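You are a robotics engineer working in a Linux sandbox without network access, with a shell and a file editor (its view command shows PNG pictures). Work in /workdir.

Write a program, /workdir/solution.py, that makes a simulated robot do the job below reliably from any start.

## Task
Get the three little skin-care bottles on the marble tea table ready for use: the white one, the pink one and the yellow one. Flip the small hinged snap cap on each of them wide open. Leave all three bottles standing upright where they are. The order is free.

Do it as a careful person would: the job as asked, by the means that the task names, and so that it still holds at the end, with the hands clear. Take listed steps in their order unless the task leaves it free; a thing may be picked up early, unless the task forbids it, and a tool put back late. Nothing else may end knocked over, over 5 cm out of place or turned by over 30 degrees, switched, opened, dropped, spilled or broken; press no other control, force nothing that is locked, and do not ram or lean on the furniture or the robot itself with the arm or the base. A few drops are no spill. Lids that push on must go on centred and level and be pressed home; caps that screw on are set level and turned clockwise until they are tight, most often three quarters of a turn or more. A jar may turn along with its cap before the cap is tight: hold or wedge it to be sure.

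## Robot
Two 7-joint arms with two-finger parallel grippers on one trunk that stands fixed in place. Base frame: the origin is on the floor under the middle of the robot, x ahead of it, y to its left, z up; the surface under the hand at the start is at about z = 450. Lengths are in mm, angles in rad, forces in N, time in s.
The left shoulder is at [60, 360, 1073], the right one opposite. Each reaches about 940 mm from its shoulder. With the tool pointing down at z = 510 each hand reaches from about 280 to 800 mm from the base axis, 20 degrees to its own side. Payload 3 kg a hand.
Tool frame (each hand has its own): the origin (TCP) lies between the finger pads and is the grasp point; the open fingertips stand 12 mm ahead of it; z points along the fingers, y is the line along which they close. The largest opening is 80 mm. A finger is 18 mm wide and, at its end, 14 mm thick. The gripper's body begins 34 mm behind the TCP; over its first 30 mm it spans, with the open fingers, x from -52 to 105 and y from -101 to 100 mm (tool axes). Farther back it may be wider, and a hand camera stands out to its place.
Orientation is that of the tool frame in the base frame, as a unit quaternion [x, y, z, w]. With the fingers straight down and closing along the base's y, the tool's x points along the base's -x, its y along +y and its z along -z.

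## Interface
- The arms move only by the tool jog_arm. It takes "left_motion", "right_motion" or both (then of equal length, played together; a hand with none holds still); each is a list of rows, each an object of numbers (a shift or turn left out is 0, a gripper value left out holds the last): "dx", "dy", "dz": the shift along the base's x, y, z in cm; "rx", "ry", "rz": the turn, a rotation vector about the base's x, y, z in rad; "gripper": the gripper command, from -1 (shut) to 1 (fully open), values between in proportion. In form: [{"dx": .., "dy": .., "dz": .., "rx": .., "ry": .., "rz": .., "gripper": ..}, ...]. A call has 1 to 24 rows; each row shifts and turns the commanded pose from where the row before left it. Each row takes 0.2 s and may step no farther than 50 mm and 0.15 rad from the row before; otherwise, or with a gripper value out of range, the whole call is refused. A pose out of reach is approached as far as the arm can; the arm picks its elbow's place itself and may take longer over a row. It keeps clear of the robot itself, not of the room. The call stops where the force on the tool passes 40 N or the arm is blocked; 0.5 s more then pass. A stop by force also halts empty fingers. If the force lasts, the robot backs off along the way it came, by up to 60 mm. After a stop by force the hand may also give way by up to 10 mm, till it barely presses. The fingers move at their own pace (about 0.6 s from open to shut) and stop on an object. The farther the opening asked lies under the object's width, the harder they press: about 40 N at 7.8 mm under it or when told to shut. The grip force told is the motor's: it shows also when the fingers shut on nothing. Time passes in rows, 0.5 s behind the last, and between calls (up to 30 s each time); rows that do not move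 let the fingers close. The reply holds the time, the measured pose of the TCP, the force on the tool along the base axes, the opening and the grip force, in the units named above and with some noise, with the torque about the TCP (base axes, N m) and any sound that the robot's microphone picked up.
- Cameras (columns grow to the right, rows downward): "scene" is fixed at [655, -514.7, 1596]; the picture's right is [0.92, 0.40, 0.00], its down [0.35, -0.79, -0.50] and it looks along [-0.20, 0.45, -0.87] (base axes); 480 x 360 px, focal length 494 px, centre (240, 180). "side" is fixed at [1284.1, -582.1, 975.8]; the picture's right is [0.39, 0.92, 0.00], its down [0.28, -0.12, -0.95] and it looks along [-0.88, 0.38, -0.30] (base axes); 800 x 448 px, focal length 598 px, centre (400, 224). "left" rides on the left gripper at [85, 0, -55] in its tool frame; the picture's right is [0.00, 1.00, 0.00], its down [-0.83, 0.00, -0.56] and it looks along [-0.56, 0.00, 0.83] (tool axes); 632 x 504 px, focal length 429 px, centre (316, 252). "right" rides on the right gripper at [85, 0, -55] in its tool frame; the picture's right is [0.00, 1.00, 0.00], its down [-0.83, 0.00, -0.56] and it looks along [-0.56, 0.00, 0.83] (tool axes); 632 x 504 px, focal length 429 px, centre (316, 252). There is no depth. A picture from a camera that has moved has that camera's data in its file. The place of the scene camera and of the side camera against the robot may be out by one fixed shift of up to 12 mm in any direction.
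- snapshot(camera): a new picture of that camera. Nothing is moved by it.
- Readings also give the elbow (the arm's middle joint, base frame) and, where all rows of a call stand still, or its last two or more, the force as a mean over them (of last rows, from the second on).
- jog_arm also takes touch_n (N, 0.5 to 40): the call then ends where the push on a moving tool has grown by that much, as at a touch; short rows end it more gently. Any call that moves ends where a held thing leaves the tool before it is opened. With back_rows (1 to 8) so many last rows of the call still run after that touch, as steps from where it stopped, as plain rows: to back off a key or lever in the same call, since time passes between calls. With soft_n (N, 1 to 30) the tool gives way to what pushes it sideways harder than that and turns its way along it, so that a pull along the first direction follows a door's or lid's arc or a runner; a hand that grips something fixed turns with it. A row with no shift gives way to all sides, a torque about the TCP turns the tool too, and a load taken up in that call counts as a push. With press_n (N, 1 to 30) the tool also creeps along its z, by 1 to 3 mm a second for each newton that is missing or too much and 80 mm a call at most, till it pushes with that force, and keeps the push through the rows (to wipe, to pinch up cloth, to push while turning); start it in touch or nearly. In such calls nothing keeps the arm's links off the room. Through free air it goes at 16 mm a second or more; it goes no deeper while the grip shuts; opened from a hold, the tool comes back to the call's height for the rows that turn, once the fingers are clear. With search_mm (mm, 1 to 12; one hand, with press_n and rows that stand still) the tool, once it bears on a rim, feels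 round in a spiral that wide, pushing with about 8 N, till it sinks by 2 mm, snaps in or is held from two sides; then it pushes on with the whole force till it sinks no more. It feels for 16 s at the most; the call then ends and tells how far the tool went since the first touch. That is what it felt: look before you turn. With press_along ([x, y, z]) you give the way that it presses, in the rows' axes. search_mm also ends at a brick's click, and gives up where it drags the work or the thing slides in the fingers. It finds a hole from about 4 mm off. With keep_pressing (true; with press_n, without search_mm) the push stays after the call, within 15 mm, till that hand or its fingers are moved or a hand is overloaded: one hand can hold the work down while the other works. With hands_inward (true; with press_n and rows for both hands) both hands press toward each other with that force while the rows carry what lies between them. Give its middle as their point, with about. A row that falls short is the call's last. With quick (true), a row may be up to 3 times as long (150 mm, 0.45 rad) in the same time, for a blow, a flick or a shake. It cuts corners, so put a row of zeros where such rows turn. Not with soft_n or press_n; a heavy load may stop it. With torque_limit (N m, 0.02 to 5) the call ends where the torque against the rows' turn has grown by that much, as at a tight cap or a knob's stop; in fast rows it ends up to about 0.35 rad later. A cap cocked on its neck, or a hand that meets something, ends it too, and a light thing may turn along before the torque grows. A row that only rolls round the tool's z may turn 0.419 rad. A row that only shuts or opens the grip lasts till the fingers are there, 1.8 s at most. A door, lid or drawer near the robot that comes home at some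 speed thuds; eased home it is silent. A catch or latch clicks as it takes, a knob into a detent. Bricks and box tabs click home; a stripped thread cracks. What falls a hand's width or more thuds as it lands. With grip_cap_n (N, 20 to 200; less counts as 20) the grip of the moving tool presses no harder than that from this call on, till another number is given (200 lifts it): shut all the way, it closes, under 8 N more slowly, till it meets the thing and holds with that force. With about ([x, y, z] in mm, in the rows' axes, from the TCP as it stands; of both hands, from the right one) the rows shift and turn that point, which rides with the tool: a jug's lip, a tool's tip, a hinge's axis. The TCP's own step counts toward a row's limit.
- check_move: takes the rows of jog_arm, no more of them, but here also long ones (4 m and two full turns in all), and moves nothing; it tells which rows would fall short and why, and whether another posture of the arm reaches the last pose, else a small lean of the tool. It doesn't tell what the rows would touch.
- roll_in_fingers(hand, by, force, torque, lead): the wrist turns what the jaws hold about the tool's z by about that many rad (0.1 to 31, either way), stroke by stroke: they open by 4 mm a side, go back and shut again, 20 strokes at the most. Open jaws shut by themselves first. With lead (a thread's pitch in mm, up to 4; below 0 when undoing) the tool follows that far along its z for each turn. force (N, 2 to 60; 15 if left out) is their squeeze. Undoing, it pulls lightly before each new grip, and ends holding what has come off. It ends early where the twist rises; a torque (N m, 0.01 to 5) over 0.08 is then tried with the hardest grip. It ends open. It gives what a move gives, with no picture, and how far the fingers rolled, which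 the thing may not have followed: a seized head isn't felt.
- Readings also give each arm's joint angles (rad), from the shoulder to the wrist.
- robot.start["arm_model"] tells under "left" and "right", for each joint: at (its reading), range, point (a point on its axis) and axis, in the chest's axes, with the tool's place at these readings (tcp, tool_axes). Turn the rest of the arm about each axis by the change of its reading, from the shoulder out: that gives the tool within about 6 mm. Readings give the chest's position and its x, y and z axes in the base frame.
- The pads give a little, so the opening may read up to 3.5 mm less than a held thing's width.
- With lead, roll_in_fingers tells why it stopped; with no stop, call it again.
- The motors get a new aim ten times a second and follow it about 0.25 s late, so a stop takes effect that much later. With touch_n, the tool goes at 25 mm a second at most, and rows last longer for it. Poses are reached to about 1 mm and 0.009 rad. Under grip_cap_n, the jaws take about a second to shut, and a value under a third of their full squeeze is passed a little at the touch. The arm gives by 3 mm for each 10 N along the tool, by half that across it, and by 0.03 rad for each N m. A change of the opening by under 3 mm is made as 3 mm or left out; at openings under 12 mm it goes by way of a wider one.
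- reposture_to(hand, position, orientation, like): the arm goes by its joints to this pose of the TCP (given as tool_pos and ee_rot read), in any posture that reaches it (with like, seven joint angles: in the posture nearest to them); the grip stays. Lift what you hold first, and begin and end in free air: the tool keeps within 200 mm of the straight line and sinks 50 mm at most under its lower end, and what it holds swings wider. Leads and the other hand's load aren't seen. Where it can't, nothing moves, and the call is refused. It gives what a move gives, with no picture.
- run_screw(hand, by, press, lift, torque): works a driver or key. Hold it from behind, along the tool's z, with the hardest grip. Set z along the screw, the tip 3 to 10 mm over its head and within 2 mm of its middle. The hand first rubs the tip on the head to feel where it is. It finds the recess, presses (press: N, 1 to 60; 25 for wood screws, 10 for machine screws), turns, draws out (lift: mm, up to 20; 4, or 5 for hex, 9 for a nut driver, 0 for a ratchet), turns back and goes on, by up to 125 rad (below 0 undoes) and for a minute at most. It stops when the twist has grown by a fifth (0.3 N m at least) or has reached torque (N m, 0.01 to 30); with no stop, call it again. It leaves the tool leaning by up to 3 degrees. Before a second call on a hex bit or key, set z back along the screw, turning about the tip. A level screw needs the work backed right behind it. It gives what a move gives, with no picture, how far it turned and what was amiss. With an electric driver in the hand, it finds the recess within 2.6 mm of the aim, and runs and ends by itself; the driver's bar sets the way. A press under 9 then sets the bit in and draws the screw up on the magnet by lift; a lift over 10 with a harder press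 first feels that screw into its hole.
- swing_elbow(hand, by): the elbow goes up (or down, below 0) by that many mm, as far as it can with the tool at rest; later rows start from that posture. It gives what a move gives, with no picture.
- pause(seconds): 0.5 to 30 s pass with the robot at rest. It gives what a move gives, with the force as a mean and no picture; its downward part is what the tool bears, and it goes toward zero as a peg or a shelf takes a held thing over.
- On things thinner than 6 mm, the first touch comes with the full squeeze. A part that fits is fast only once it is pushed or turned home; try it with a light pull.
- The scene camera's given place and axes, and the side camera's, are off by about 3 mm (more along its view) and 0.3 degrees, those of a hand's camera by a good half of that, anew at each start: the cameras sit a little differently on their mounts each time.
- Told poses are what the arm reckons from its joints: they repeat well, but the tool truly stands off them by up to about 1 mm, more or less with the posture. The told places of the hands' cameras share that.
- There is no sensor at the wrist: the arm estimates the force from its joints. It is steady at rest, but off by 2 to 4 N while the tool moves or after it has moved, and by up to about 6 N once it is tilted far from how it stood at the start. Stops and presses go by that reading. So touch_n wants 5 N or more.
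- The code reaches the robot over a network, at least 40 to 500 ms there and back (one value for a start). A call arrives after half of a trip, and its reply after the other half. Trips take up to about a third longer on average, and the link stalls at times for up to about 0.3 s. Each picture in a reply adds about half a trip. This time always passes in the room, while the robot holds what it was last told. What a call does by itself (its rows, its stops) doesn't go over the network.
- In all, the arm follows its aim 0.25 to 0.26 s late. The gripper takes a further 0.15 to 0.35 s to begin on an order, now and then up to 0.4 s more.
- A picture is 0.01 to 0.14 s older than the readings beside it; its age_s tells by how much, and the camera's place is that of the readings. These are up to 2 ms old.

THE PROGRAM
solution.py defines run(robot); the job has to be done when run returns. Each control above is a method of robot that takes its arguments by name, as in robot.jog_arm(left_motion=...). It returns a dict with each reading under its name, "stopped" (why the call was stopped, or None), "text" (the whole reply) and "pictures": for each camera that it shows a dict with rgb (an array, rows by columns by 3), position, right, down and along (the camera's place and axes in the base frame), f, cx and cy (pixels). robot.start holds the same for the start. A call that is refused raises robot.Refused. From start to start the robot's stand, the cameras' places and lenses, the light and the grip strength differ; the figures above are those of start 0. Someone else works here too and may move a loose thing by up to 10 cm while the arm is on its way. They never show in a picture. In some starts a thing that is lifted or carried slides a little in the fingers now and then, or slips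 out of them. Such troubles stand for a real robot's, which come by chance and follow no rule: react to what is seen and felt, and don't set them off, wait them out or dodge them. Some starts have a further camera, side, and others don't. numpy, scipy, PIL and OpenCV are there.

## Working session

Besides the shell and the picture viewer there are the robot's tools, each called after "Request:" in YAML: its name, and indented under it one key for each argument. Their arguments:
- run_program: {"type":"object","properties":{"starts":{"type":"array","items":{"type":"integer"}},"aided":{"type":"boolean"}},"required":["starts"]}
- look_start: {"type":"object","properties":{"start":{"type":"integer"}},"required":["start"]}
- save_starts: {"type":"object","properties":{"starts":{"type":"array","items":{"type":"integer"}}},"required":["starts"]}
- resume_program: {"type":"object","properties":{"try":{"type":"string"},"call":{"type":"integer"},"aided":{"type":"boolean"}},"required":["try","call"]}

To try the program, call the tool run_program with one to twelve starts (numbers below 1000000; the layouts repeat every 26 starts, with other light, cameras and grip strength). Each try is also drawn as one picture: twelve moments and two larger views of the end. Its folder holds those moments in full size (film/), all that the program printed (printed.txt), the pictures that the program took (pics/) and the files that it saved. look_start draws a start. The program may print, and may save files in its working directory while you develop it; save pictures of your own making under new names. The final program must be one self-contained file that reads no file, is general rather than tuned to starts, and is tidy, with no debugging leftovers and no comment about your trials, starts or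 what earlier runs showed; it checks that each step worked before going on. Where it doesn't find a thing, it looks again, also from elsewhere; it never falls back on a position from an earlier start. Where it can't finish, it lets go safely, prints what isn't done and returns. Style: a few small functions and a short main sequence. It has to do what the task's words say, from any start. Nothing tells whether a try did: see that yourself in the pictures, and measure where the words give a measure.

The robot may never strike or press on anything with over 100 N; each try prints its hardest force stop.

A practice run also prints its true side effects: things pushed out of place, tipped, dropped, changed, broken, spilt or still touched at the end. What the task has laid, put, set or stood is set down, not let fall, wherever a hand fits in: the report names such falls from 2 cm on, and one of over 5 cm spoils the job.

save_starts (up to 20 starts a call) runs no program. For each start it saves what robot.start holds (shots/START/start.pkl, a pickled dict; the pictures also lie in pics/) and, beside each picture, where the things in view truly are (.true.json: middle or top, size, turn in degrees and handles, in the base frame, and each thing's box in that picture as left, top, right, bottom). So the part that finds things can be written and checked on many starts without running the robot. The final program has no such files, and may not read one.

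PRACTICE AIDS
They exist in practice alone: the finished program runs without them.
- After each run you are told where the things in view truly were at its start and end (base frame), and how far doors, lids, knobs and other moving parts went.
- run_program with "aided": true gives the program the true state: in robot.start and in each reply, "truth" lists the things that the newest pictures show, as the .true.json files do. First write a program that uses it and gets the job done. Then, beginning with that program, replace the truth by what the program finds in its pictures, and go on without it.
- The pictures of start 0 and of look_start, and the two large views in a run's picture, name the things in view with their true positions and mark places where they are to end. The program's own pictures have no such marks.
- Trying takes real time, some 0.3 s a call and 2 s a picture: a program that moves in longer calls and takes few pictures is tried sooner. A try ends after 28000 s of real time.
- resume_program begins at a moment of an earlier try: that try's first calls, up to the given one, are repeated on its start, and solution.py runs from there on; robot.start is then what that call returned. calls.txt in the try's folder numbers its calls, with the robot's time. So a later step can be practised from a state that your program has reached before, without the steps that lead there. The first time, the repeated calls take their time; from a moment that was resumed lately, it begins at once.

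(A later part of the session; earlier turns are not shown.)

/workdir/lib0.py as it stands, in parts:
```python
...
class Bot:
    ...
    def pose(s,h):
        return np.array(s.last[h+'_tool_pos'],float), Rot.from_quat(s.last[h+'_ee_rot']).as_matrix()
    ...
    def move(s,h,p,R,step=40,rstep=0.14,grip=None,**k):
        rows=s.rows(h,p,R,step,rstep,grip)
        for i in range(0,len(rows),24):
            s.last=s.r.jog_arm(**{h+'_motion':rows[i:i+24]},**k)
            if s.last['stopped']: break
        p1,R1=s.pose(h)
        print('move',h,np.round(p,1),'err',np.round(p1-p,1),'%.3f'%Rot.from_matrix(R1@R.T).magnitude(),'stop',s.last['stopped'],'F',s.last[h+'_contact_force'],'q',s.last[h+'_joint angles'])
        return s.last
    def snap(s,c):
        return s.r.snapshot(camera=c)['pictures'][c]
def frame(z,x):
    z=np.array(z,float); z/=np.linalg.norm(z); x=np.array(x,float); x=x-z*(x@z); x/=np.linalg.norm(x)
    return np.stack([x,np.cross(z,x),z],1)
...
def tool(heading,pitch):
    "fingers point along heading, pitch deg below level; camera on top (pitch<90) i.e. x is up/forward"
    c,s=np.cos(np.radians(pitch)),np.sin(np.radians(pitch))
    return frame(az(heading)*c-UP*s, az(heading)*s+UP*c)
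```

```bash
cd /workdir; cat > m.py <<'E'
import sys,glob
from PIL import Image,ImageDraw
out=sys.argv[1]; W=int(sys.argv[2]); fs=sys.argv[3:]
ims=[Image.open(f).convert('RGB') for f in fs]
w=max(i.width for i in ims);h=max(i.height for i in ims)
im=Image.new('RGB',(w*W,h*((len(ims)+W-1)//W)))
for i,(p,f) in enumerate(zip(ims,fs)):
    ImageDraw.Draw(p).text((4,4),'/'.join(f.split('/')[-3::2]),fill=(255,255,0)); im.paste(p,(w*(i%W),h*(i//W)))
im.save(out)
E
ls runs/005_start1/pics; python3 m.py /tmp/a.png 3 $(ls runs/005_start1/pics/*left.png | tail -n +2)
```

```text
000_left.json
000_left.png
000_right.json
000_right.png
000_scene.json
000_scene.png
000_side.json
000_side.png
003_left.json
003_left.png
005_left.json
005_left.png
009_left.json
009_left.png
011_left.json
011_left.png
015_left.json
015_left.png
022_left.json
022_left.png
023_side.json
023_side.png
```

View /tmp/a.png

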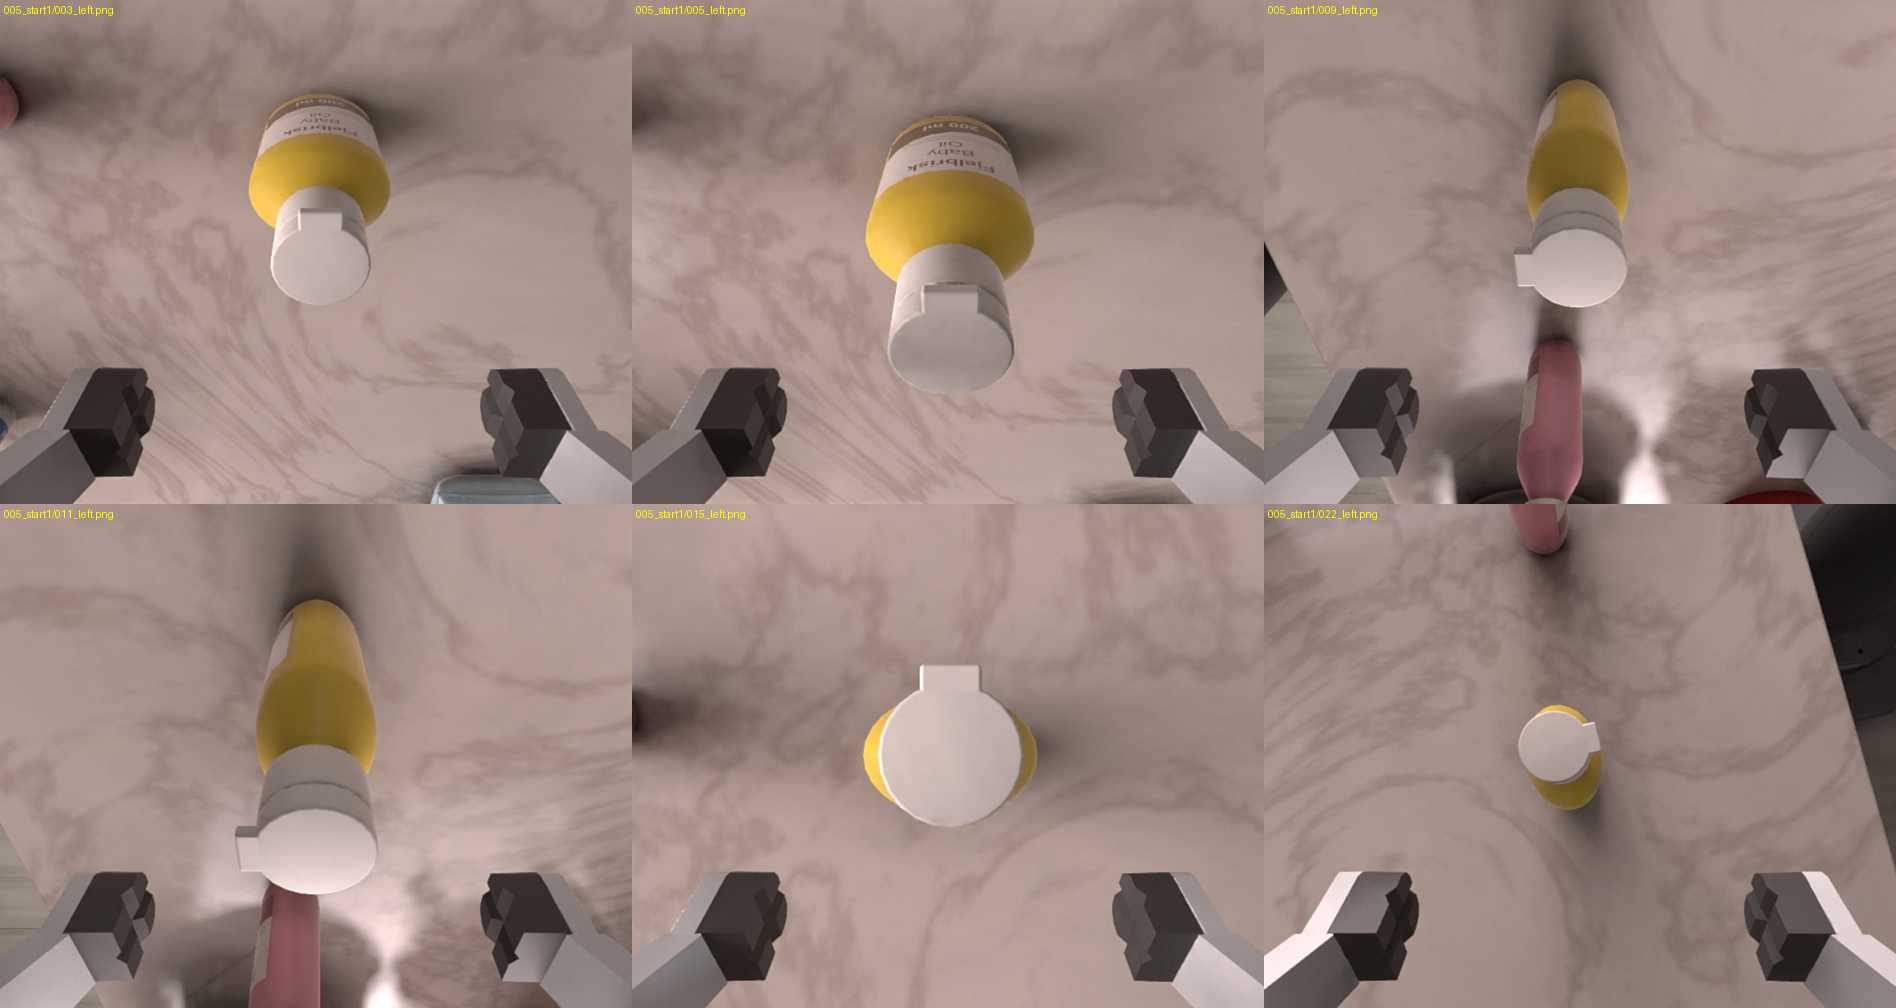

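View /workdir/runs/005_start1/film.png

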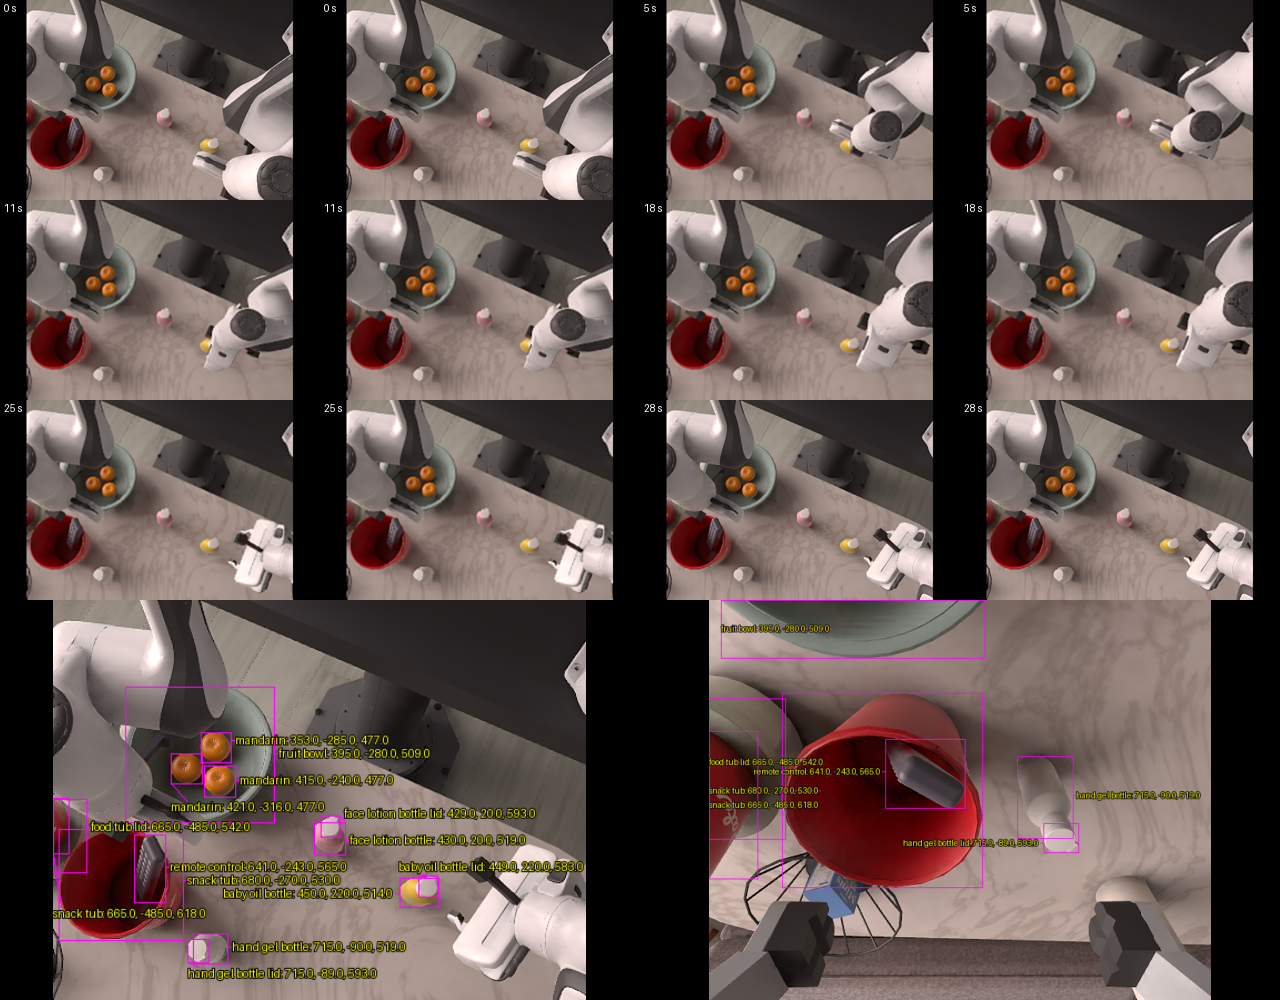

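```bash
cd /workdir; cat >> lib0.py <<'E'
def tr(r,key):
    out=[]
    for t in r.get('truth') or []:
        if key in t['name']:
            if 'now' in t: out.append('lid %.1f piv %s ax %s'%(t['now'],t['pivot'],t['axis']))
            else: out.append('bot %s yaw %s tilt %s'%(t['centre'],t['yaw'],t['tilt']))
    return ' | '.join(out)
def rep(b,h,key,tag=''):
    r=b.last
    snd=[l for l in r['text'].split('\n') if not l.startswith(('left','right','clock','chest'))]
    print(tag,r[h+'_tool_pos'],'F',r[h+'_contact_force'],'M',r[h+'_moment'],'w',r[h+'_grip_width'],r[h+'_gripper_force'],tr(r,key),r['stopped'],snd)
def jog(b,h,rows,**k):
    b.last=b.r.jog_arm(**{h+'_motion':rows},**k); return b.last
def row(d=(0,0,0),w=(0,0,0),g=None):
    r=dict(dx=d[0]/10,dy=d[1]/10,dz=d[2]/10,rx=w[0],ry=w[1],rz=w[2])
    if g is not None: r['gripper']=g
    return r
def observer(b,h,target,heading,dist=270,look=26):
    R=tool(heading,look+34); R=R@np.diag([-1,-1,1.])
    al=R@np.array([-0.56,0,0.83])
    p=np.array(target)-al*dist-R@np.array([85,0,-55.])
    b.move(h,p+[0,0,60],R); b.move(h,p,R)
E
cat lib0.py > solution.py; cat >> solution.py <<'E'
def run(robot):
    b=Bot(robot); h='left'; key='baby'
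    c=np.array([450,220,578.]); piv=c+[17,0,0]
    observer(b,'right',c,90)
    R=frame([0,0,-1],[0,1,0])
    b.move(h,c+[-3,0,80],R,grip=0.4)
    b.move(h,c+[-3,0,13.5],R,step=15); b.move(h,c+[-3,0,13.5],R)
    b.snap('right'); rep(b,h,key)
    jog(b,h,[row(g=-1)]+[row()]*3); rep(b,h,key,'shut'); b.snap('right'); b.snap('left')
    jog(b,h,[row((0,0,-1.))]*4+[row()]*2); rep(b,h,key,'press')
    for i in range(8):
        p,_=b.pose(h)
        jog(b,h,[row(w=(0,0.03,0))]*2+[row()]*2,about=list(piv-p)); rep(b,h,key,'rot%d'%i); 
        if i%2: b.snap('right')
    jog(b,h,[row((0,0,1.))]*3+[row()]*2); rep(b,h,key,'unpress')
    jog(b,h,[row(g=0.4)]+[row()]*3); rep(b,h,key,'open'); b.snap('right')
    p,R=b.pose(h)
    b.move(h,p-R[:,2]*50,R);b.snap('right'); rep(b,h,key,'away')
E
```

```text
(no output)
```

Request:
run_program:
  starts: [1]
  aided: true

```text
start 1: the program ran to its end; ended at 34 s after 27 calls; force stops 0; side effects: flip tipped; flip was pushed out of place; picture: runs/006_start1/film.png
truly, at the start (base frame, mm): hand gel bottle lid middle [715.0, -89.0, 593.0], turned to -0.0 degrees (shut 0.0, open 150.0); face lotion bottle lid middle [429.0, 20.0, 593.0], turned to -0.0 degrees (shut 0.0, open 150.0); baby oil bottle lid middle [449.0, 220.0, 583.0], turned to -0.0 degrees (shut 0.0, open 150.0); remote control middle [641.0, -243.0, 565.0], turned 145.0 degrees; snack tub middle [680.0, -270.0, 530.0], turned 145.0 degrees; baby oil bottle middle [450.0, 220.0, 514.0], turned -90.0 degrees; hand gel bottle middle [715.0, -90.0, 519.0], turned 145.0 degrees; fruit bowl middle [395.0, -280.0, 509.0], turned 145.0 degrees; snack tub middle [665.0, -485.0, 618.0], turned 145.0 degrees; mandarin middle [415.0, -240.0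, 477.0], turned -80.0 degrees; mandarin middle [421.0, -316.0, 477.0], turned -130.0 degrees; face lotion bottle middle [430.0, 20.0, 519.0], turned -90.0 degrees; food tub lid middle [665.0, -485.0, 542.0], turned 145.0 degrees; mandarin middle [353.0, -285.0, 477.0], turned -180.0 degrees
truly, at the end (base frame, mm): hand gel bottle lid middle [715.0, -89.0, 593.0], turned to -0.0 degrees (shut 0.0, open 150.0); face lotion bottle lid middle [429.0, 20.0, 593.0], turned to -0.0 degrees (shut 0.0, open 150.0); baby oil bottle lid middle [555.0, 218.0, 472.0], turned to 0.0 degrees (shut 0.0, open 150.0); baby oil bottle middle [486.0, 219.0, 472.0], turned -90.0 degrees; face lotion bottle middle [430.0, 20.0, 519.0], turned -90.0 degrees; hand gel bottle middle [715.0, -90.0, 519.0], turned 145.0 degrees; mandarin middle [415.0, -240.0, 477.0], turned -80.0 degrees; remote control middle [641.0, -243.0, 565.0], turned 145.0 degrees; fruit bowl middle [395.0, -280.0, 509.0], turned 145.0 degrees; mandarin middle [353.0, -285.0, 477.0], turned -180.0 degrees; mandarin middle [421.0, -316.0, 477.0], turned -130.0 degrees
truly, parts that move: hand gel bottle lid turns from 0 (shut) to 150 (open) degrees: -0 at the start, -0 to -0 on the way, -0 at the end; face lotion bottle lid turns from 0 (shut) to 150 (open) degrees: -0 at the start, -0 to -0 on the way, -0 at the end; baby oil bottle lid turns from 0 (shut) to 150 (open) degrees: -0 at the start, -0 to 0.3 on the way, 0 at the end
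.0] ax [0.0, 1.0, 0.0] | bot [449.0, 220.0, 514.0] yaw -90.0 tilt 1 None []
press [447.4, 219.8, 591.2] F [-0.2, 0.1, 7.3] M [-0.29, -0.07, 0.06] w 35.9 27.3 lid -0.0 piv [466.0, 220.0, 579.0] ax [0.0, 1.0, 0.0] | bot [450.0, 220.0, 514.0] yaw -90.0 tilt 0 None []
rot0 [449.6, 219.8, 591.9] F [1.7, -0.8, 5.8] M [-0.16, -0.59, -0.12] w 35.9 26.3 lid 0.3 piv [468.0, 220.0, 579.0] ax [0.0, 1.0, 0.0] | bot [450.0, 220.0, 514.0] yaw -90.0 tilt 2 None []
rot1 [448.8, 219.9, 592.4] F [1.1, -1.3, 6.0] M [0.0, -0.26, -0.35] w 36.1 26.9 lid 0.1 piv [466.0, 220.0, 578.0] ax [0.0, 1.0, 0.0] | bot [443.0, 221.0, 516.0] yaw -90.0 tilt 6 None []
rot2 [448.5, 219.4, 591.4] F [-0.3, -1.8, -0.3] M [-0.17, -0.07, -0.13] w 36.6 27.0 lid -0.0 piv [465.0, 220.0, 578.0] ax [0.0, 1.0, 0.01] | bot [442.0, 221.0, 516.0] yaw -90.0 tilt 6 None []
rot3 [449.8, 219.6, 591.6] F [0.1, -0.7, 0.6] M [-0.21, -0.05, -0.03] w 36.6 27.3 lid 0.0 piv [466.0, 220.0, 578.0] ax [0.0, 1.0, 0.01] | bot [439.0, 221.0, 517.0] yaw -90.0 tilt 10 None []
rot4 [450.1, 219.8, 592.4] F [0.3, -0.3, -0.1] M [-0.26, -0.11, -0.11] w 36.6 26.9 lid 0.0 piv [465.0, 221.0, 577.0] ax [0.0, 1.0, 0.01] | bot [435.0, 221.0, 518.0] yaw -90.0 tilt 13 None []
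rot5 [451.8, 219.3, 593.8] F [-0.2, -0.2, -2.6] M [-0.27, -0.33, -0.02] w 36.6 26.8 lid 0.0 piv [466.0, 220.0, 578.0] ax [0.0, 1.0, 0.01] | bot [432.0, 221.0, 520.0] yaw -90.0 tilt 16 None []
rot6 [452.2, 219.8, 594.3] F [-0.1, 0.0, -2.3] M [-0.16, 0.04, -0.07] w 36.6 26.6 lid 0.0 piv [465.0, 220.0, 577.0] ax [0.01, 1.0, 0.0] | bot [428.0, 221.0, 522.0] yaw -90.0 tilt 20 None []
rot7 [453.2, 219.9, 595.4] F [0.3, 0.1, -3.2] M [-0.12, 0.01, 0.04] w 36.6 26.8 lid 0.0 piv [465.0, 221.0, 578.0] ax [0.01, 1.0, 0.01] | bot [425.0, 221.0, 525.0] yaw -90.0 tilt 23 None []
unpress [453.2, 220.2, 598.2] F [0.4, 0.7, -3.5] M [-0.29, -0.05, -0.25] w 36.6 27.3 lid 0.0 piv [465.0, 221.0, 581.0] ax [0.01, 1.0, 0.01] | bot [425.0, 221.0, 528.0] yaw -90.0 tilt 23 None []
open [453.0, 220.0, 599.0] F [0.2, 0.6, -1.4] M [-0.31, -0.07, -0.26] w 55.7 0.0 lid -0.0 piv [470.0, 222.0, 568.0] ax [0.01, 1.0, 0.0] | bot [428.0, 222.0, 516.0] yaw -90.0 tilt 24 None []
move left [475.8 220.1 643.5] err [ 0.3 -0.6 -0.4] 0.000 stop None F [-0.1, -1.2, -1.6] q [-0.237, 0.93, 0.443, 2.079, -0.445, 0.73, -1.035]
away [476.1, 219.5, 643.1] F [-0.1, -1.2, -1.6] M [-0.19, 0.02, -0.21] w 55.7 0.2 lid 0.0 piv [550.0, 220.0, 455.0] ax [0.01, 0.99, 0.12] | bot [486.0, 219.0, 472.0] yaw -90.0 tilt 90 None []
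```

```bash
cd /workdir; head -c 2500 runs/006_start1/printed.txt; python3 m.py /tmp/a.png 3 $(ls runs/006_start1/pics/*.png | grep -v /000 | head -6)
```

```text
move right [450.   78.1 751.3] err [-0.1  0.1  0.8] 0.001 stop None F [-2.8, -1.3, -0.1] q [0.093, 0.855, 0.592, 2.208, -0.391, -0.082, -0.726]
move right [450.   78.1 691.3] err [ 0.5 -0.  -0.6] 0.003 stop None F [-2.0, -0.9, -1.0] q [0.171, 1.007, 0.503, 2.112, -0.405, -0.15, -0.754]
move left [447. 220. 658.] err [-0.4  0.6 -1. ] 0.004 stop None F [0.0, -1.3, 0.4] q [0.269, 0.742, -0.058, 2.44, -0.728, -0.054, -0.618]
move left [447.  220.  591.5] err [ 1.2  0.3 -0.1] 0.006 stop None F [-0.5, -0.4, 0.4] q [0.325, 0.956, -0.105, 2.299, -0.707, -0.134, -0.604]
move left [447.  220.  591.5] err [-0.6 -0.7  0.3] 0.008 stop None F [-1.1, -0.1, 0.1] q [0.353, 0.96, -0.127, 2.306, -0.702, -0.166, -0.595]
 [446.4, 219.3, 591.8] F [-1.1, -0.1, 0.1] M [-0.14, -0.07, 0.17] w 55.9 0.0 lid -0.0 piv [466.0, 220.0, 578.0] ax [0.0, 1.0, 0.0] | bot [450.0, 220.0, 514.0] yaw -90.0 tilt 0 None []
shut [446.5, 219.4, 591.7] F [-1.3, -0.3, 0.1] M [-0.1, -0.08, 0.17] w 36.1 27.3 lid -0.0 piv [465.0, 220.0, 579.0] ax [0.0, 1.0, 0.0] | bot [449.0, 220.0, 514.0] yaw -90.0 tilt 1 None []
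press [447.4, 219.8, 591.2] F [-0.2, 0.1, 7.3] M [-0.29, -0.07, 0.06] w 35.9 27.3 lid -0.0 piv [466.0, 220.0, 579.0] ax [0.0, 1.0, 0.0] | bot [450.0, 220.0, 514.0] yaw -90.0 tilt 0 None []
rot0 [449.6, 219.8, 591.9] F [1.7, -0.8, 5.8] M [-0.16, -0.59, -0.12] w 35.9 26.3 lid 0.3 piv [468.0, 220.0, 579.0] ax [0.0, 1.0, 0.0] | bot [450.0, 220.0, 514.0] yaw -90.0 tilt 2 None []
rot1 [448.8, 219.9, 592.4] F [1.1, -1.3, 6.0] M [0.0, -0.26, -0.35] w 36.1 26.9 lid 0.1 piv [466.0, 220.0, 578.0] ax [0.0, 1.0, 0.0] | bot [443.0, 221.0, 516.0] yaw -90.0 tilt 6 None []
rot2 [448.5, 219.4, 591.4] F [-0.3, -1.8, -0.3] M [-0.17, -0.07, -0.13] w 36.6 27.0 lid -0.0 piv [465.0, 220.0, 578.0] ax [0.0, 1.0, 0.01] | bot [442.0, 221.0, 516.0] yaw -90.0 tilt 6 None []
rot3 [449.8, 219.6, 591.6] F [0.1, -0.7, 0.6] M [-0.21, -0.05, -0.03] w 36.6 27.3 lid 0.0 piv [466.0, 220.0, 578.0] ax [0.0, 1.0, 0.01] | bot [439.0, 221.0, 517.0] yaw -90.0 tilt 10 None []
rot4 [450.1, 219.8, 592.4] F [0.3, -0.3, -0.1] M [-0.26, -0.11, -0.11] w 36.6 26.9 lid 0.0 piv [465.0, 221.0, 577.0] ax [0.0, 1.0, 0.01] | bot [435.0, 221.0, 518.0] yaw -90.0 tilt 13 None []
rot5 [451.8, 219.3, 593.8] F [-0.2, -0.2, -2.6] M [-0.27, -0.33, -0.02] w 36.6 26.8 lid 0.0 piv [466.0, 220.0, 578.0] ax [0.0, 1.0, 0.01] | bot [432.0, 221.0, 520.0] yaw -90.0 tilt 16 None []
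rot6 [452.2, 219.8, 594.3] F [-0.1, 0.0, -2.3] M [-0.16, 0.04, -0.07] w 36.6 26.6 lid 0.0 
```

View /tmp/a.png

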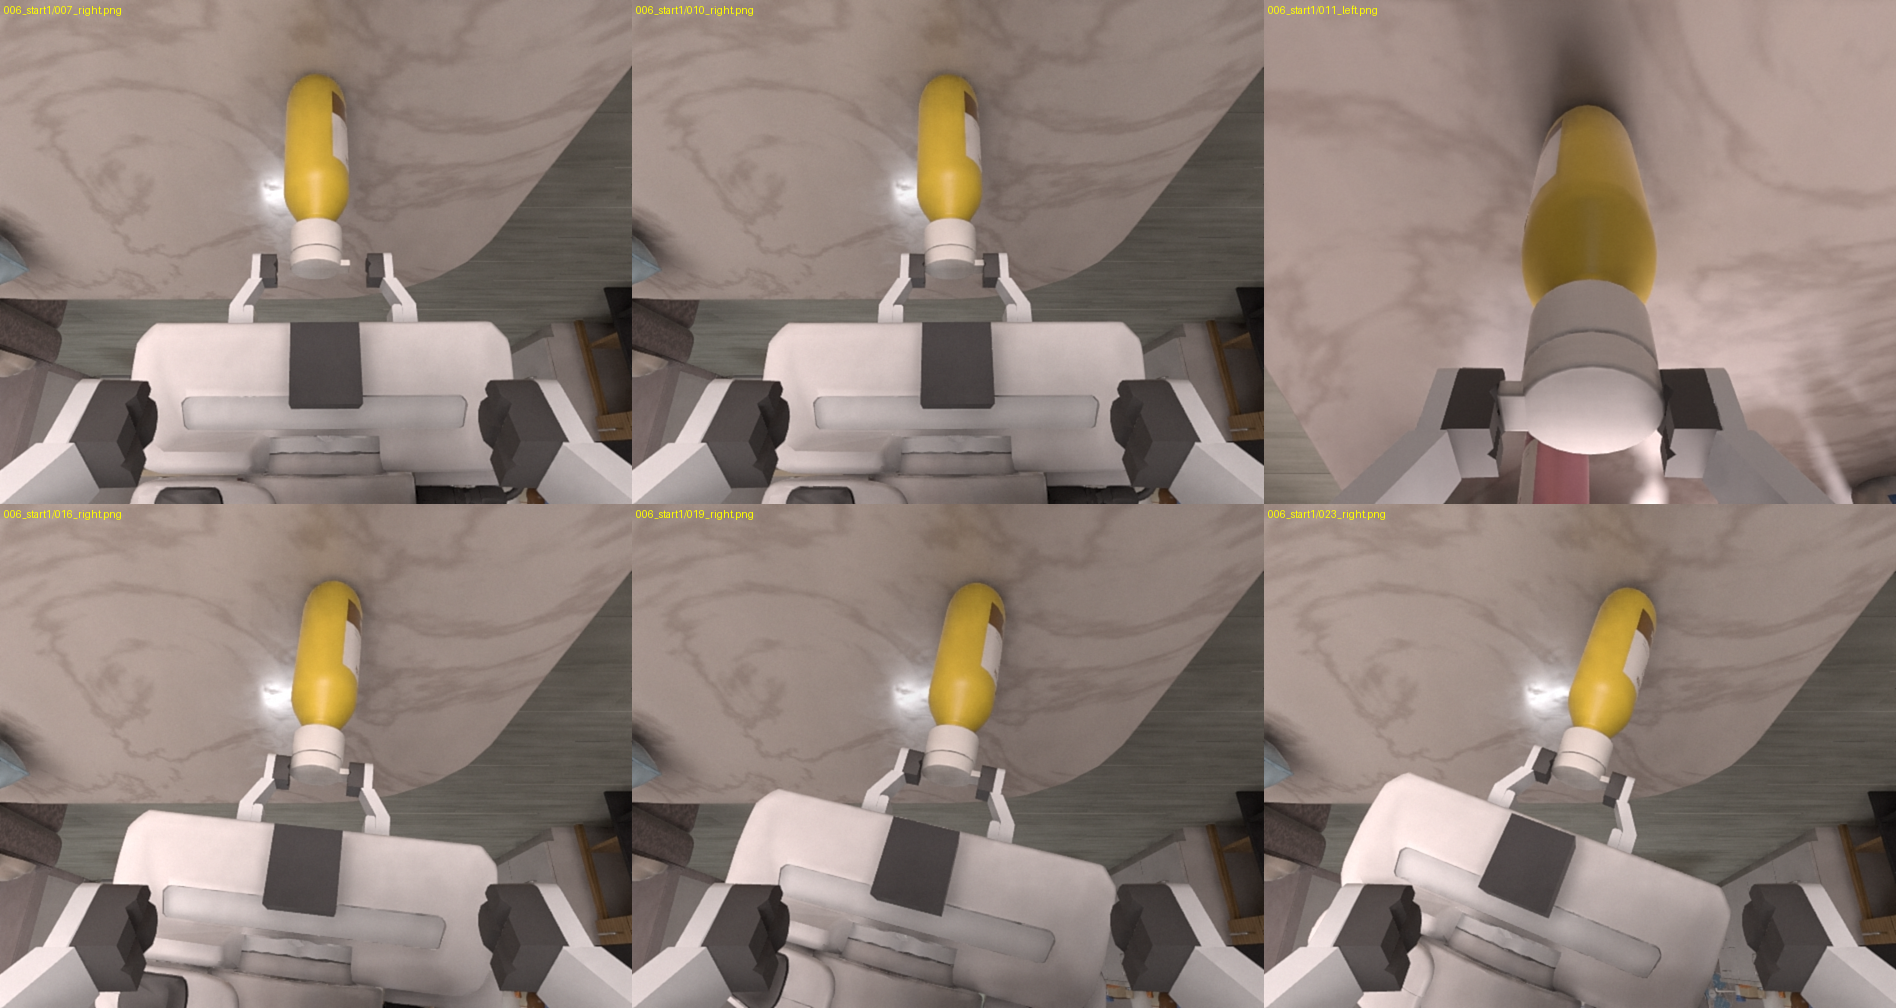

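```bash
cd /workdir; python3 -c "
from PIL import Image
a=Image.open('runs/006_start1/pics/007_right.png').crop((220,200,430,330)).resize((1260,780),Image.LANCZOS)
b=Image.open('runs/006_start1/pics/011_left.png').crop((150,300,500,504)).resize((1260,734),Image.LANCZOS)
im=Image.new('RGB',(1260,1514)); im.paste(a,(0,0)); im.paste(b,(0,780)); im.save('/tmp/a.png')"
```

```text
(no output)
```

View /tmp/a.png

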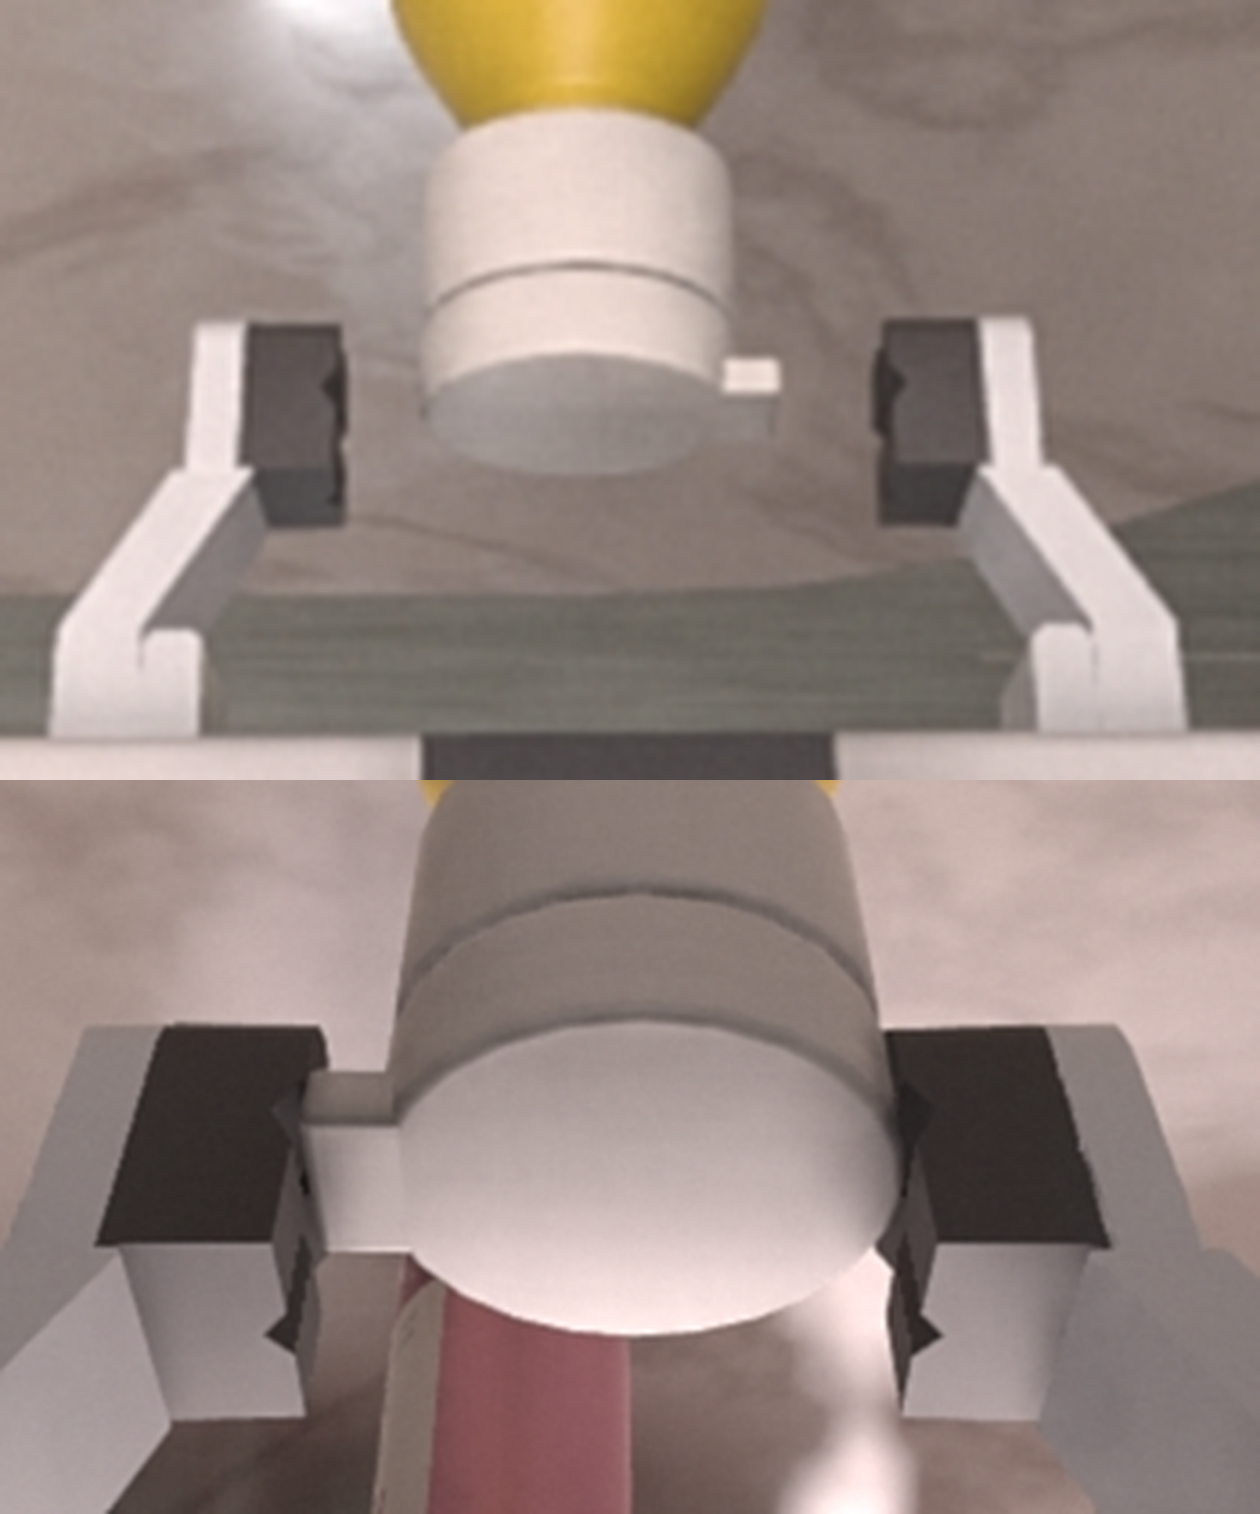

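```bash
cd /workdir; cat >> lib0.py <<'E'
def state(r,key):
    lid=tilt=None
    for t in r.get('truth') or []:
        if key in t['name']:
            if 'now' in t: lid=t['now']
            else: tilt=t['tilt']
    return lid,tilt
E
cat lib0.py > solution.py; cat >> solution.py <<'E'
def run(robot):
    b=Bot(robot); h='left'; key='baby'
    T={t['name']:t for t in robot.start['truth']}
    piv=np.array(T['baby oil bottle lid']['pivot']); c=piv-[17,0,0]
    observer(b,'right',c,90)
    R=frame([0,0,-1],[0,1,0])
    b.move(h,c+[-3,0,80],R,grip=0.4)
    b.move(h,c+[-3,0,13.5],R,step=15); b.move(h,c+[-3,0,13.5],R)
    b.snap('right'); rep(b,h,key)
    jog(b,h,[row(g=-1)]+[row()]*3); rep(b,h,key,'shut')
    jog(b,h,[row()]*10,press_n=25); rep(b,h,key,'press'); b.snap('right')
    for i in range(10):
        p,_=b.pose(h)
        jog(b,h,[row(w=(0,0.015,0))]*2+[row()]*2,about=list(piv-p),press_n=25,press_along=[0,0,-1],keep_pressing=True); rep(b,h,key,'rot%d'%i); 
        if i%2: b.snap('right')
        if state(b.last,key)[1]>6: return
    jog(b,h,[row((0,0,1.))]*3+[row()]*2); rep(b,h,key,'unpress')
    jog(b,h,[row(g=0.4)]+[row()]*3); rep(b,h,key,'open'); b.snap('right')
    p,R=b.pose(h)
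    b.move(h,p-R[:,2]*50,R);b.snap('right'); rep(b,h,key,'away')
E
```

```text
(no output)
```

Request:
run_program:
  starts: [1]
  aided: true

```text
start 1: the program ran to its end; ended at 38 s after 29 calls; force stops 0; side effects: none; picture: runs/007_start1/film.png
truly, at the start (base frame, mm): hand gel bottle lid middle [715.0, -89.0, 593.0], turned to -0.0 degrees (shut 0.0, open 150.0); face lotion bottle lid middle [429.0, 20.0, 593.0], turned to -0.0 degrees (shut 0.0, open 150.0); baby oil bottle lid middle [449.0, 220.0, 583.0], turned to -0.0 degrees (shut 0.0, open 150.0); remote control middle [641.0, -243.0, 565.0], turned 145.0 degrees; snack tub middle [680.0, -270.0, 530.0], turned 145.0 degrees; baby oil bottle middle [450.0, 220.0, 514.0], turned -90.0 degrees; hand gel bottle middle [715.0, -90.0, 519.0], turned 145.0 degrees; fruit bowl middle [395.0, -280.0, 509.0], turned 145.0 degrees; snack tub middle [665.0, -485.0, 618.0], turned 145.0 degrees; mandarin middle [415.0, -240.0, 477.0], turned -80.0 degrees; mandarin middle [421.0, -316.0, 477.0], turned -130.0 degrees; face lotion bottle middle [430.0, 20.0, 519.0], turned -90.0 degrees; food tub lid middle [665.0, -485.0, 542.0], turned 145.0 degrees; mandarin middle [353.0, -285.0, 477.0], turned -180.0 degrees
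truly, at the end (base frame, mm): hand gel bottle lid middle [715.0, -89.0, 593.0], turned to -0.0 degrees (shut 0.0, open 150.0); face lotion bottle lid middle [429.0, 20.0, 593.0], turned to -0.0 degrees (shut 0.0, open 150.0); baby oil bottle lid middle [454.0, 220.0, 588.0], turned to 14.7 degrees (shut 0.0, open 150.0); baby oil bottle middle [453.0, 220.0, 514.0], turned -90.0 degrees; face lotion bottle middle [430.0, 20.0, 519.0], turned -90.0 degrees; hand gel bottle middle [715.0, -90.0, 519.0], turned 145.0 degrees; mandarin middle [415.0, -240.0, 477.0], turned -80.0 degrees; remote control middle [641.0, -243.0, 565.0], turned 145.0 degrees; fruit bowl middle [395.0, -280.0, 509.0], turned 145.0 degrees; mandarin middle [353.0, -285.0, 477.0], turned -180.0 degrees; mandarin middle [421.0, -316.0, 477.0], turned -130.0 degrees
truly, parts that move: hand gel bottle lid turns from 0 (shut) to 150 (open) degrees: -0 at the start, -0 to -0 on the way, -0 at the end; face lotion bottle lid turns from 0 (shut) to 150 (open) degrees: -0 at the start, -0 to -0 on the way, -0 at the end; baby oil bottle lid turns from 0 (shut) to 150 (open) degrees: -0 at the start, -0 to 17.4 on the way, 14.7 at the end
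8.0, 219.0, 579.0] ax [0.0, 1.0, 0.01] | bot [451.0, 220.0, 514.0] yaw -90.0 tilt 1 None []
rot1 [451.8, 219.0, 590.0] F [1.5, 0.7, 27.2] M [0.03, -0.78, 0.02] w 35.9 25.9 lid 0.1 piv [470.0, 219.0, 579.0] ax [0.0, 1.0, 0.01] | bot [452.0, 220.0, 515.0] yaw -90.0 tilt 2 None []
rot2 [453.7, 219.0, 590.5] F [3.5, -0.1, 25.1] M [-0.23, -0.94, -0.08] w 35.9 26.7 lid 0.3 piv [472.0, 219.0, 578.0] ax [0.0, 1.0, 0.01] | bot [452.0, 220.0, 515.0] yaw -90.0 tilt 3 None []
rot3 [450.2, 219.0, 591.4] F [-0.7, 1.6, 29.8] M [-0.28, -0.28, -0.14] w 35.9 26.7 lid 5.4 piv [468.0, 219.0, 579.0] ax [0.0, 1.0, 0.01] | bot [450.0, 220.0, 514.0] yaw -90.0 tilt 1 None []
rot4 [451.7, 219.6, 591.8] F [-0.1, 0.1, 27.3] M [-0.03, -0.51, -0.04] w 35.9 26.6 lid 6.7 piv [469.0, 220.0, 579.0] ax [0.0, 1.0, 0.0] | bot [451.0, 220.0, 514.0] yaw -90.0 tilt 1 None []
rot5 [452.5, 219.4, 592.6] F [-0.1, 0.5, 26.0] M [-0.1, -0.5, -0.24] w 35.9 26.8 lid 8.6 piv [469.0, 219.0, 579.0] ax [0.0, 1.0, 0.0] | bot [451.0, 220.0, 514.0] yaw -90.0 tilt 1 None []
rot6 [452.8, 219.3, 593.0] F [-0.7, 1.2, 26.2] M [-0.17, -0.43, 0.0] w 35.9 26.4 lid 10.0 piv [469.0, 219.0, 579.0] ax [0.0, 1.0, 0.0] | bot [451.0, 220.0, 514.0] yaw -90.0 tilt 1 None []
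rot7 [453.5, 219.1, 593.3] F [0.2, 0.8, 25.3] M [-0.18, -0.45, -0.06] w 35.9 26.6 lid 11.5 piv [469.0, 219.0, 579.0] ax [0.0, 1.0, 0.0] | bot [451.0, 220.0, 515.0] yaw -90.0 tilt 2 None []
rot8 [453.7, 219.2, 593.8] F [0.4, 1.0, 25.9] M [-0.05, -0.42, -0.25] w 36.1 27.2 lid 13.6 piv [469.0, 219.0, 579.0] ax [0.0, 1.0, 0.0] | bot [451.0, 220.0, 514.0] yaw -90.0 tilt 1 None []
rot9 [454.2, 219.2, 594.2] F [0.1, 1.6, 25.3] M [-0.28, -0.41, -0.06] w 36.1 27.1 lid 15.5 piv [469.0, 219.0, 579.0] ax [0.0, 1.0, 0.0] | bot [451.0, 220.0, 514.0] yaw -90.0 tilt 1 None []
unpress [453.4, 219.7, 594.5] F [-1.0, 1.5, 20.4] M [-0.19, -0.46, -0.1] w 35.9 26.5 lid 17.4 piv [468.0, 220.0, 578.0] ax [0.0, 1.0, 0.0] | bot [452.0, 220.0, 514.0] yaw -90.0 tilt 0 None []
open [453.4, 219.6, 594.3] F [-0.2, -0.7, 0.2] M [-0.03, -0.22, 0.11] w 55.9 0.0 lid 14.7 piv [469.0, 220.0, 579.0] ax [0.0, 1.0, 0.0] | bot [453.0, 220.0, 514.0] yaw -90.0 tilt 0 None []
move left [467.6 219.6 642.2] err [-3.8  1.  -5.8] 0.013 stop None F [-0.7, -0.5, -0.7] q [-0.161, 0.867, 0.347, 2.222, -0.56, 0.45, -0.913]
away [463.8, 220.6, 636.4] F [-0.7, -0.5, -0.7] M [-0.28, 0.07, -0.12] w 55.9 0.0 lid 14.7 piv [469.0, 220.0, 578.0] ax [0.0, 1.0, 0.0] | bot [453.0, 220.0, 514.0] yaw -90.0 tilt 0 None []
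```

```bash
cd /workdir; d=$(ls -d runs/* | tail -1); cat $d/printed.txt
```

```text
move right [449.   78.1 751.3] err [-0.3  0.3  0.5] 0.006 stop None F [-3.4, -1.4, -0.4] q [0.093, 0.857, 0.592, 2.211, -0.394, -0.087, -0.724]
move right [449.   78.1 691.3] err [-0.1 -0.4 -0.5] 0.008 stop None F [-2.1, -1.1, -1.1] q [0.169, 1.005, 0.504, 2.115, -0.403, -0.148, -0.749]
move left [446. 220. 658.] err [-1.   0.4  0.4] 0.006 stop None F [0.3, -1.5, 1.1] q [0.269, 0.737, -0.059, 2.445, -0.731, -0.059, -0.621]
move left [446.  220.  591.5] err [1.  0.1 0.4] 0.007 stop None F [-0.3, 0.1, 0.7] q [0.346, 0.958, -0.12, 2.304, -0.698, -0.152, -0.595]
move left [446.  220.  591.5] err [-0.2 -0.4 -0.6] 0.003 stop None F [-0.7, 0.1, -0.1] q [0.353, 0.962, -0.124, 2.304, -0.7, -0.157, -0.599]
 [445.8, 219.6, 590.9] F [-0.7, 0.1, -0.1] M [-0.17, 0.05, 0.04] w 55.9 0.1 lid -0.0 piv [466.0, 220.0, 578.0] ax [0.0, 1.0, 0.0] | bot [450.0, 220.0, 514.0] yaw -90.0 tilt 0 None []
shut [445.8, 219.9, 590.8] F [-0.6, 0.8, 2.3] M [0.24, -0.01, 0.05] w 36.1 27.6 lid -0.0 piv [465.0, 220.0, 579.0] ax [0.0, 1.0, 0.0] | bot [449.0, 220.0, 514.0] yaw -90.0 tilt 1 None []
press [448.2, 219.8, 589.9] F [-2.8, 1.1, 22.9] M [-0.27, -0.23, 0.09] w 35.6 26.5 lid -0.0 piv [467.0, 220.0, 579.0] ax [0.0, 1.0, 0.0] | bot [450.0, 220.0, 514.0] yaw -90.0 tilt 0 None []
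rot0 [450.0, 219.1, 590.0] F [0.0, 0.7, 22.4] M [-0.16, -0.51, -0.03] w 35.9 26.3 lid 0.1 piv [468.0, 219.0, 579.0] ax [0.0, 1.0, 0.01] | bot [451.0, 220.0, 514.0] yaw -90.0 tilt 1 None []
rot1 [451.8, 219.0, 590.0] F [1.5, 0.7, 27.2] M [0.03, -0.78, 0.02] w 35.9 25.9 lid 0.1 piv [470.0, 219.0, 579.0] ax [0.0, 1.0, 0.01] | bot [452.0, 220.0, 515.0] yaw -90.0 tilt 2 None []
rot2 [453.7, 219.0, 590.5] F [3.5, -0.1, 25.1] M [-0.23, -0.94, -0.08] w 35.9 26.7 lid 0.3 piv [472.0, 219.0, 578.0] ax [0.0, 1.0, 0.01] | bot [452.0, 220.0, 515.0] yaw -90.0 tilt 3 None []
rot3 [450.2, 219.0, 591.4] F [-0.7, 1.6, 29.8] M [-0.28, -0.28, -0.14] w 35.9 26.7 lid 5.4 piv [468.0, 219.0, 579.0] ax [0.0, 1.0, 0.01] | bot [450.0, 220.0, 514.0] yaw -90.0 tilt 1 None []
rot4 [451.7, 219.6, 591.8] F [-0.1, 0.1, 27.3] M [-0.03, -0.51, -0.04] w 35.9 26.6 lid 6.7 piv [469.0, 220.0, 579.0] ax [0.0, 1.0, 0.0] | bot [451.0, 220.0, 514.0] yaw -90.0 tilt 1 None []
rot5 [452.5, 219.4, 592.6] F [-0.1, 0.5, 26.0] M [-0.1, -0.5, -0.24] w 35.9 26.8 lid 8.6 piv [469.0, 219.0, 579.0] ax [0.0, 1.0, 0.0] | bot [451.0, 220.0, 514.0] yaw -90.0 tilt 1 None []
rot6 [452.8, 219.3, 593.0] F [-0.7, 1.2, 26.2] M [-0.17, -0.43, 0.0] w 35.9 26.4 lid 10.0 piv [469.0, 219.0, 579.0] ax [0.0, 1.0, 0.0] | bot [451.0, 220.0, 514.0] yaw -90.0 tilt 1 None []
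rot7 [453.5, 219.1, 593.3] F [0.2, 0.8, 25.3] M [-0.18, -0.45, -0.06] w 35.9 26.6 lid 11.5 piv [469.0, 219.0, 579.0] ax [0.0, 1.0, 0.0] | bot [451.0, 220.0, 515.0] yaw -90.0 tilt 2 None []
rot8 [453.7, 219.2, 593.8] F [0.4, 1.0, 25.9] M [-0.05, -0.42, -0.25] w 36.1 27.2 lid 13.6 piv [469.0, 219.0, 579.0] ax [0.0, 1.0, 0.0] | bot [451.0, 220.0, 514.0] yaw -90.0 tilt 1 None []
rot9 [454.2, 219.2, 594.2] F [0.1, 1.6, 25.3] M [-0.28, -0.41, -0.06] w 36.1 27.1 lid 15.5 piv [469.0, 219.0, 579.0] ax [0.0, 1.0, 0.0] | bot [451.0, 220.0, 514.0] yaw -90.0 tilt 1 None []
unpress [453.4, 219.7, 594.5] F [-1.0, 1.5, 20.4] M [-0.19, -0.46, -0.1] w 35.9 26.5 lid 17.4 piv [468.0, 220.0, 578.0] ax [0.0, 1.0, 0.0] | bot [452.0, 220.0, 514.0] yaw -90.0 tilt 0 None []
open [453.4, 219.6, 594.3] F [-0.2, -0.7, 0.2] M [-0.03, -0.22, 0.11] w 55.9 0.0 lid 14.7 piv [469.0, 220.0, 579.0] ax [0.0, 1.0, 0.0] | bot [453.0, 220.0, 514.0] yaw -90.0 tilt 0 None []
move left [467.6 219.6 642.2] err [-3.8  1.  -5.8] 0.013 stop None F [-0.7, -0.5, -0.7] q [-0.161, 0.867, 0.347, 2.222, -0.56, 0.45, -0.913]
away [463.8, 220.6, 636.4] F [-0.7, -0.5, -0.7] M [-0.28, 0.07, -0.12] w 55.9 0.0 lid 14.7 piv [469.0, 220.0, 578.0] ax [0.0, 1.0, 0.0] | bot [453.0, 220.0, 514.0] yaw -90.0 tilt 0 None []
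```

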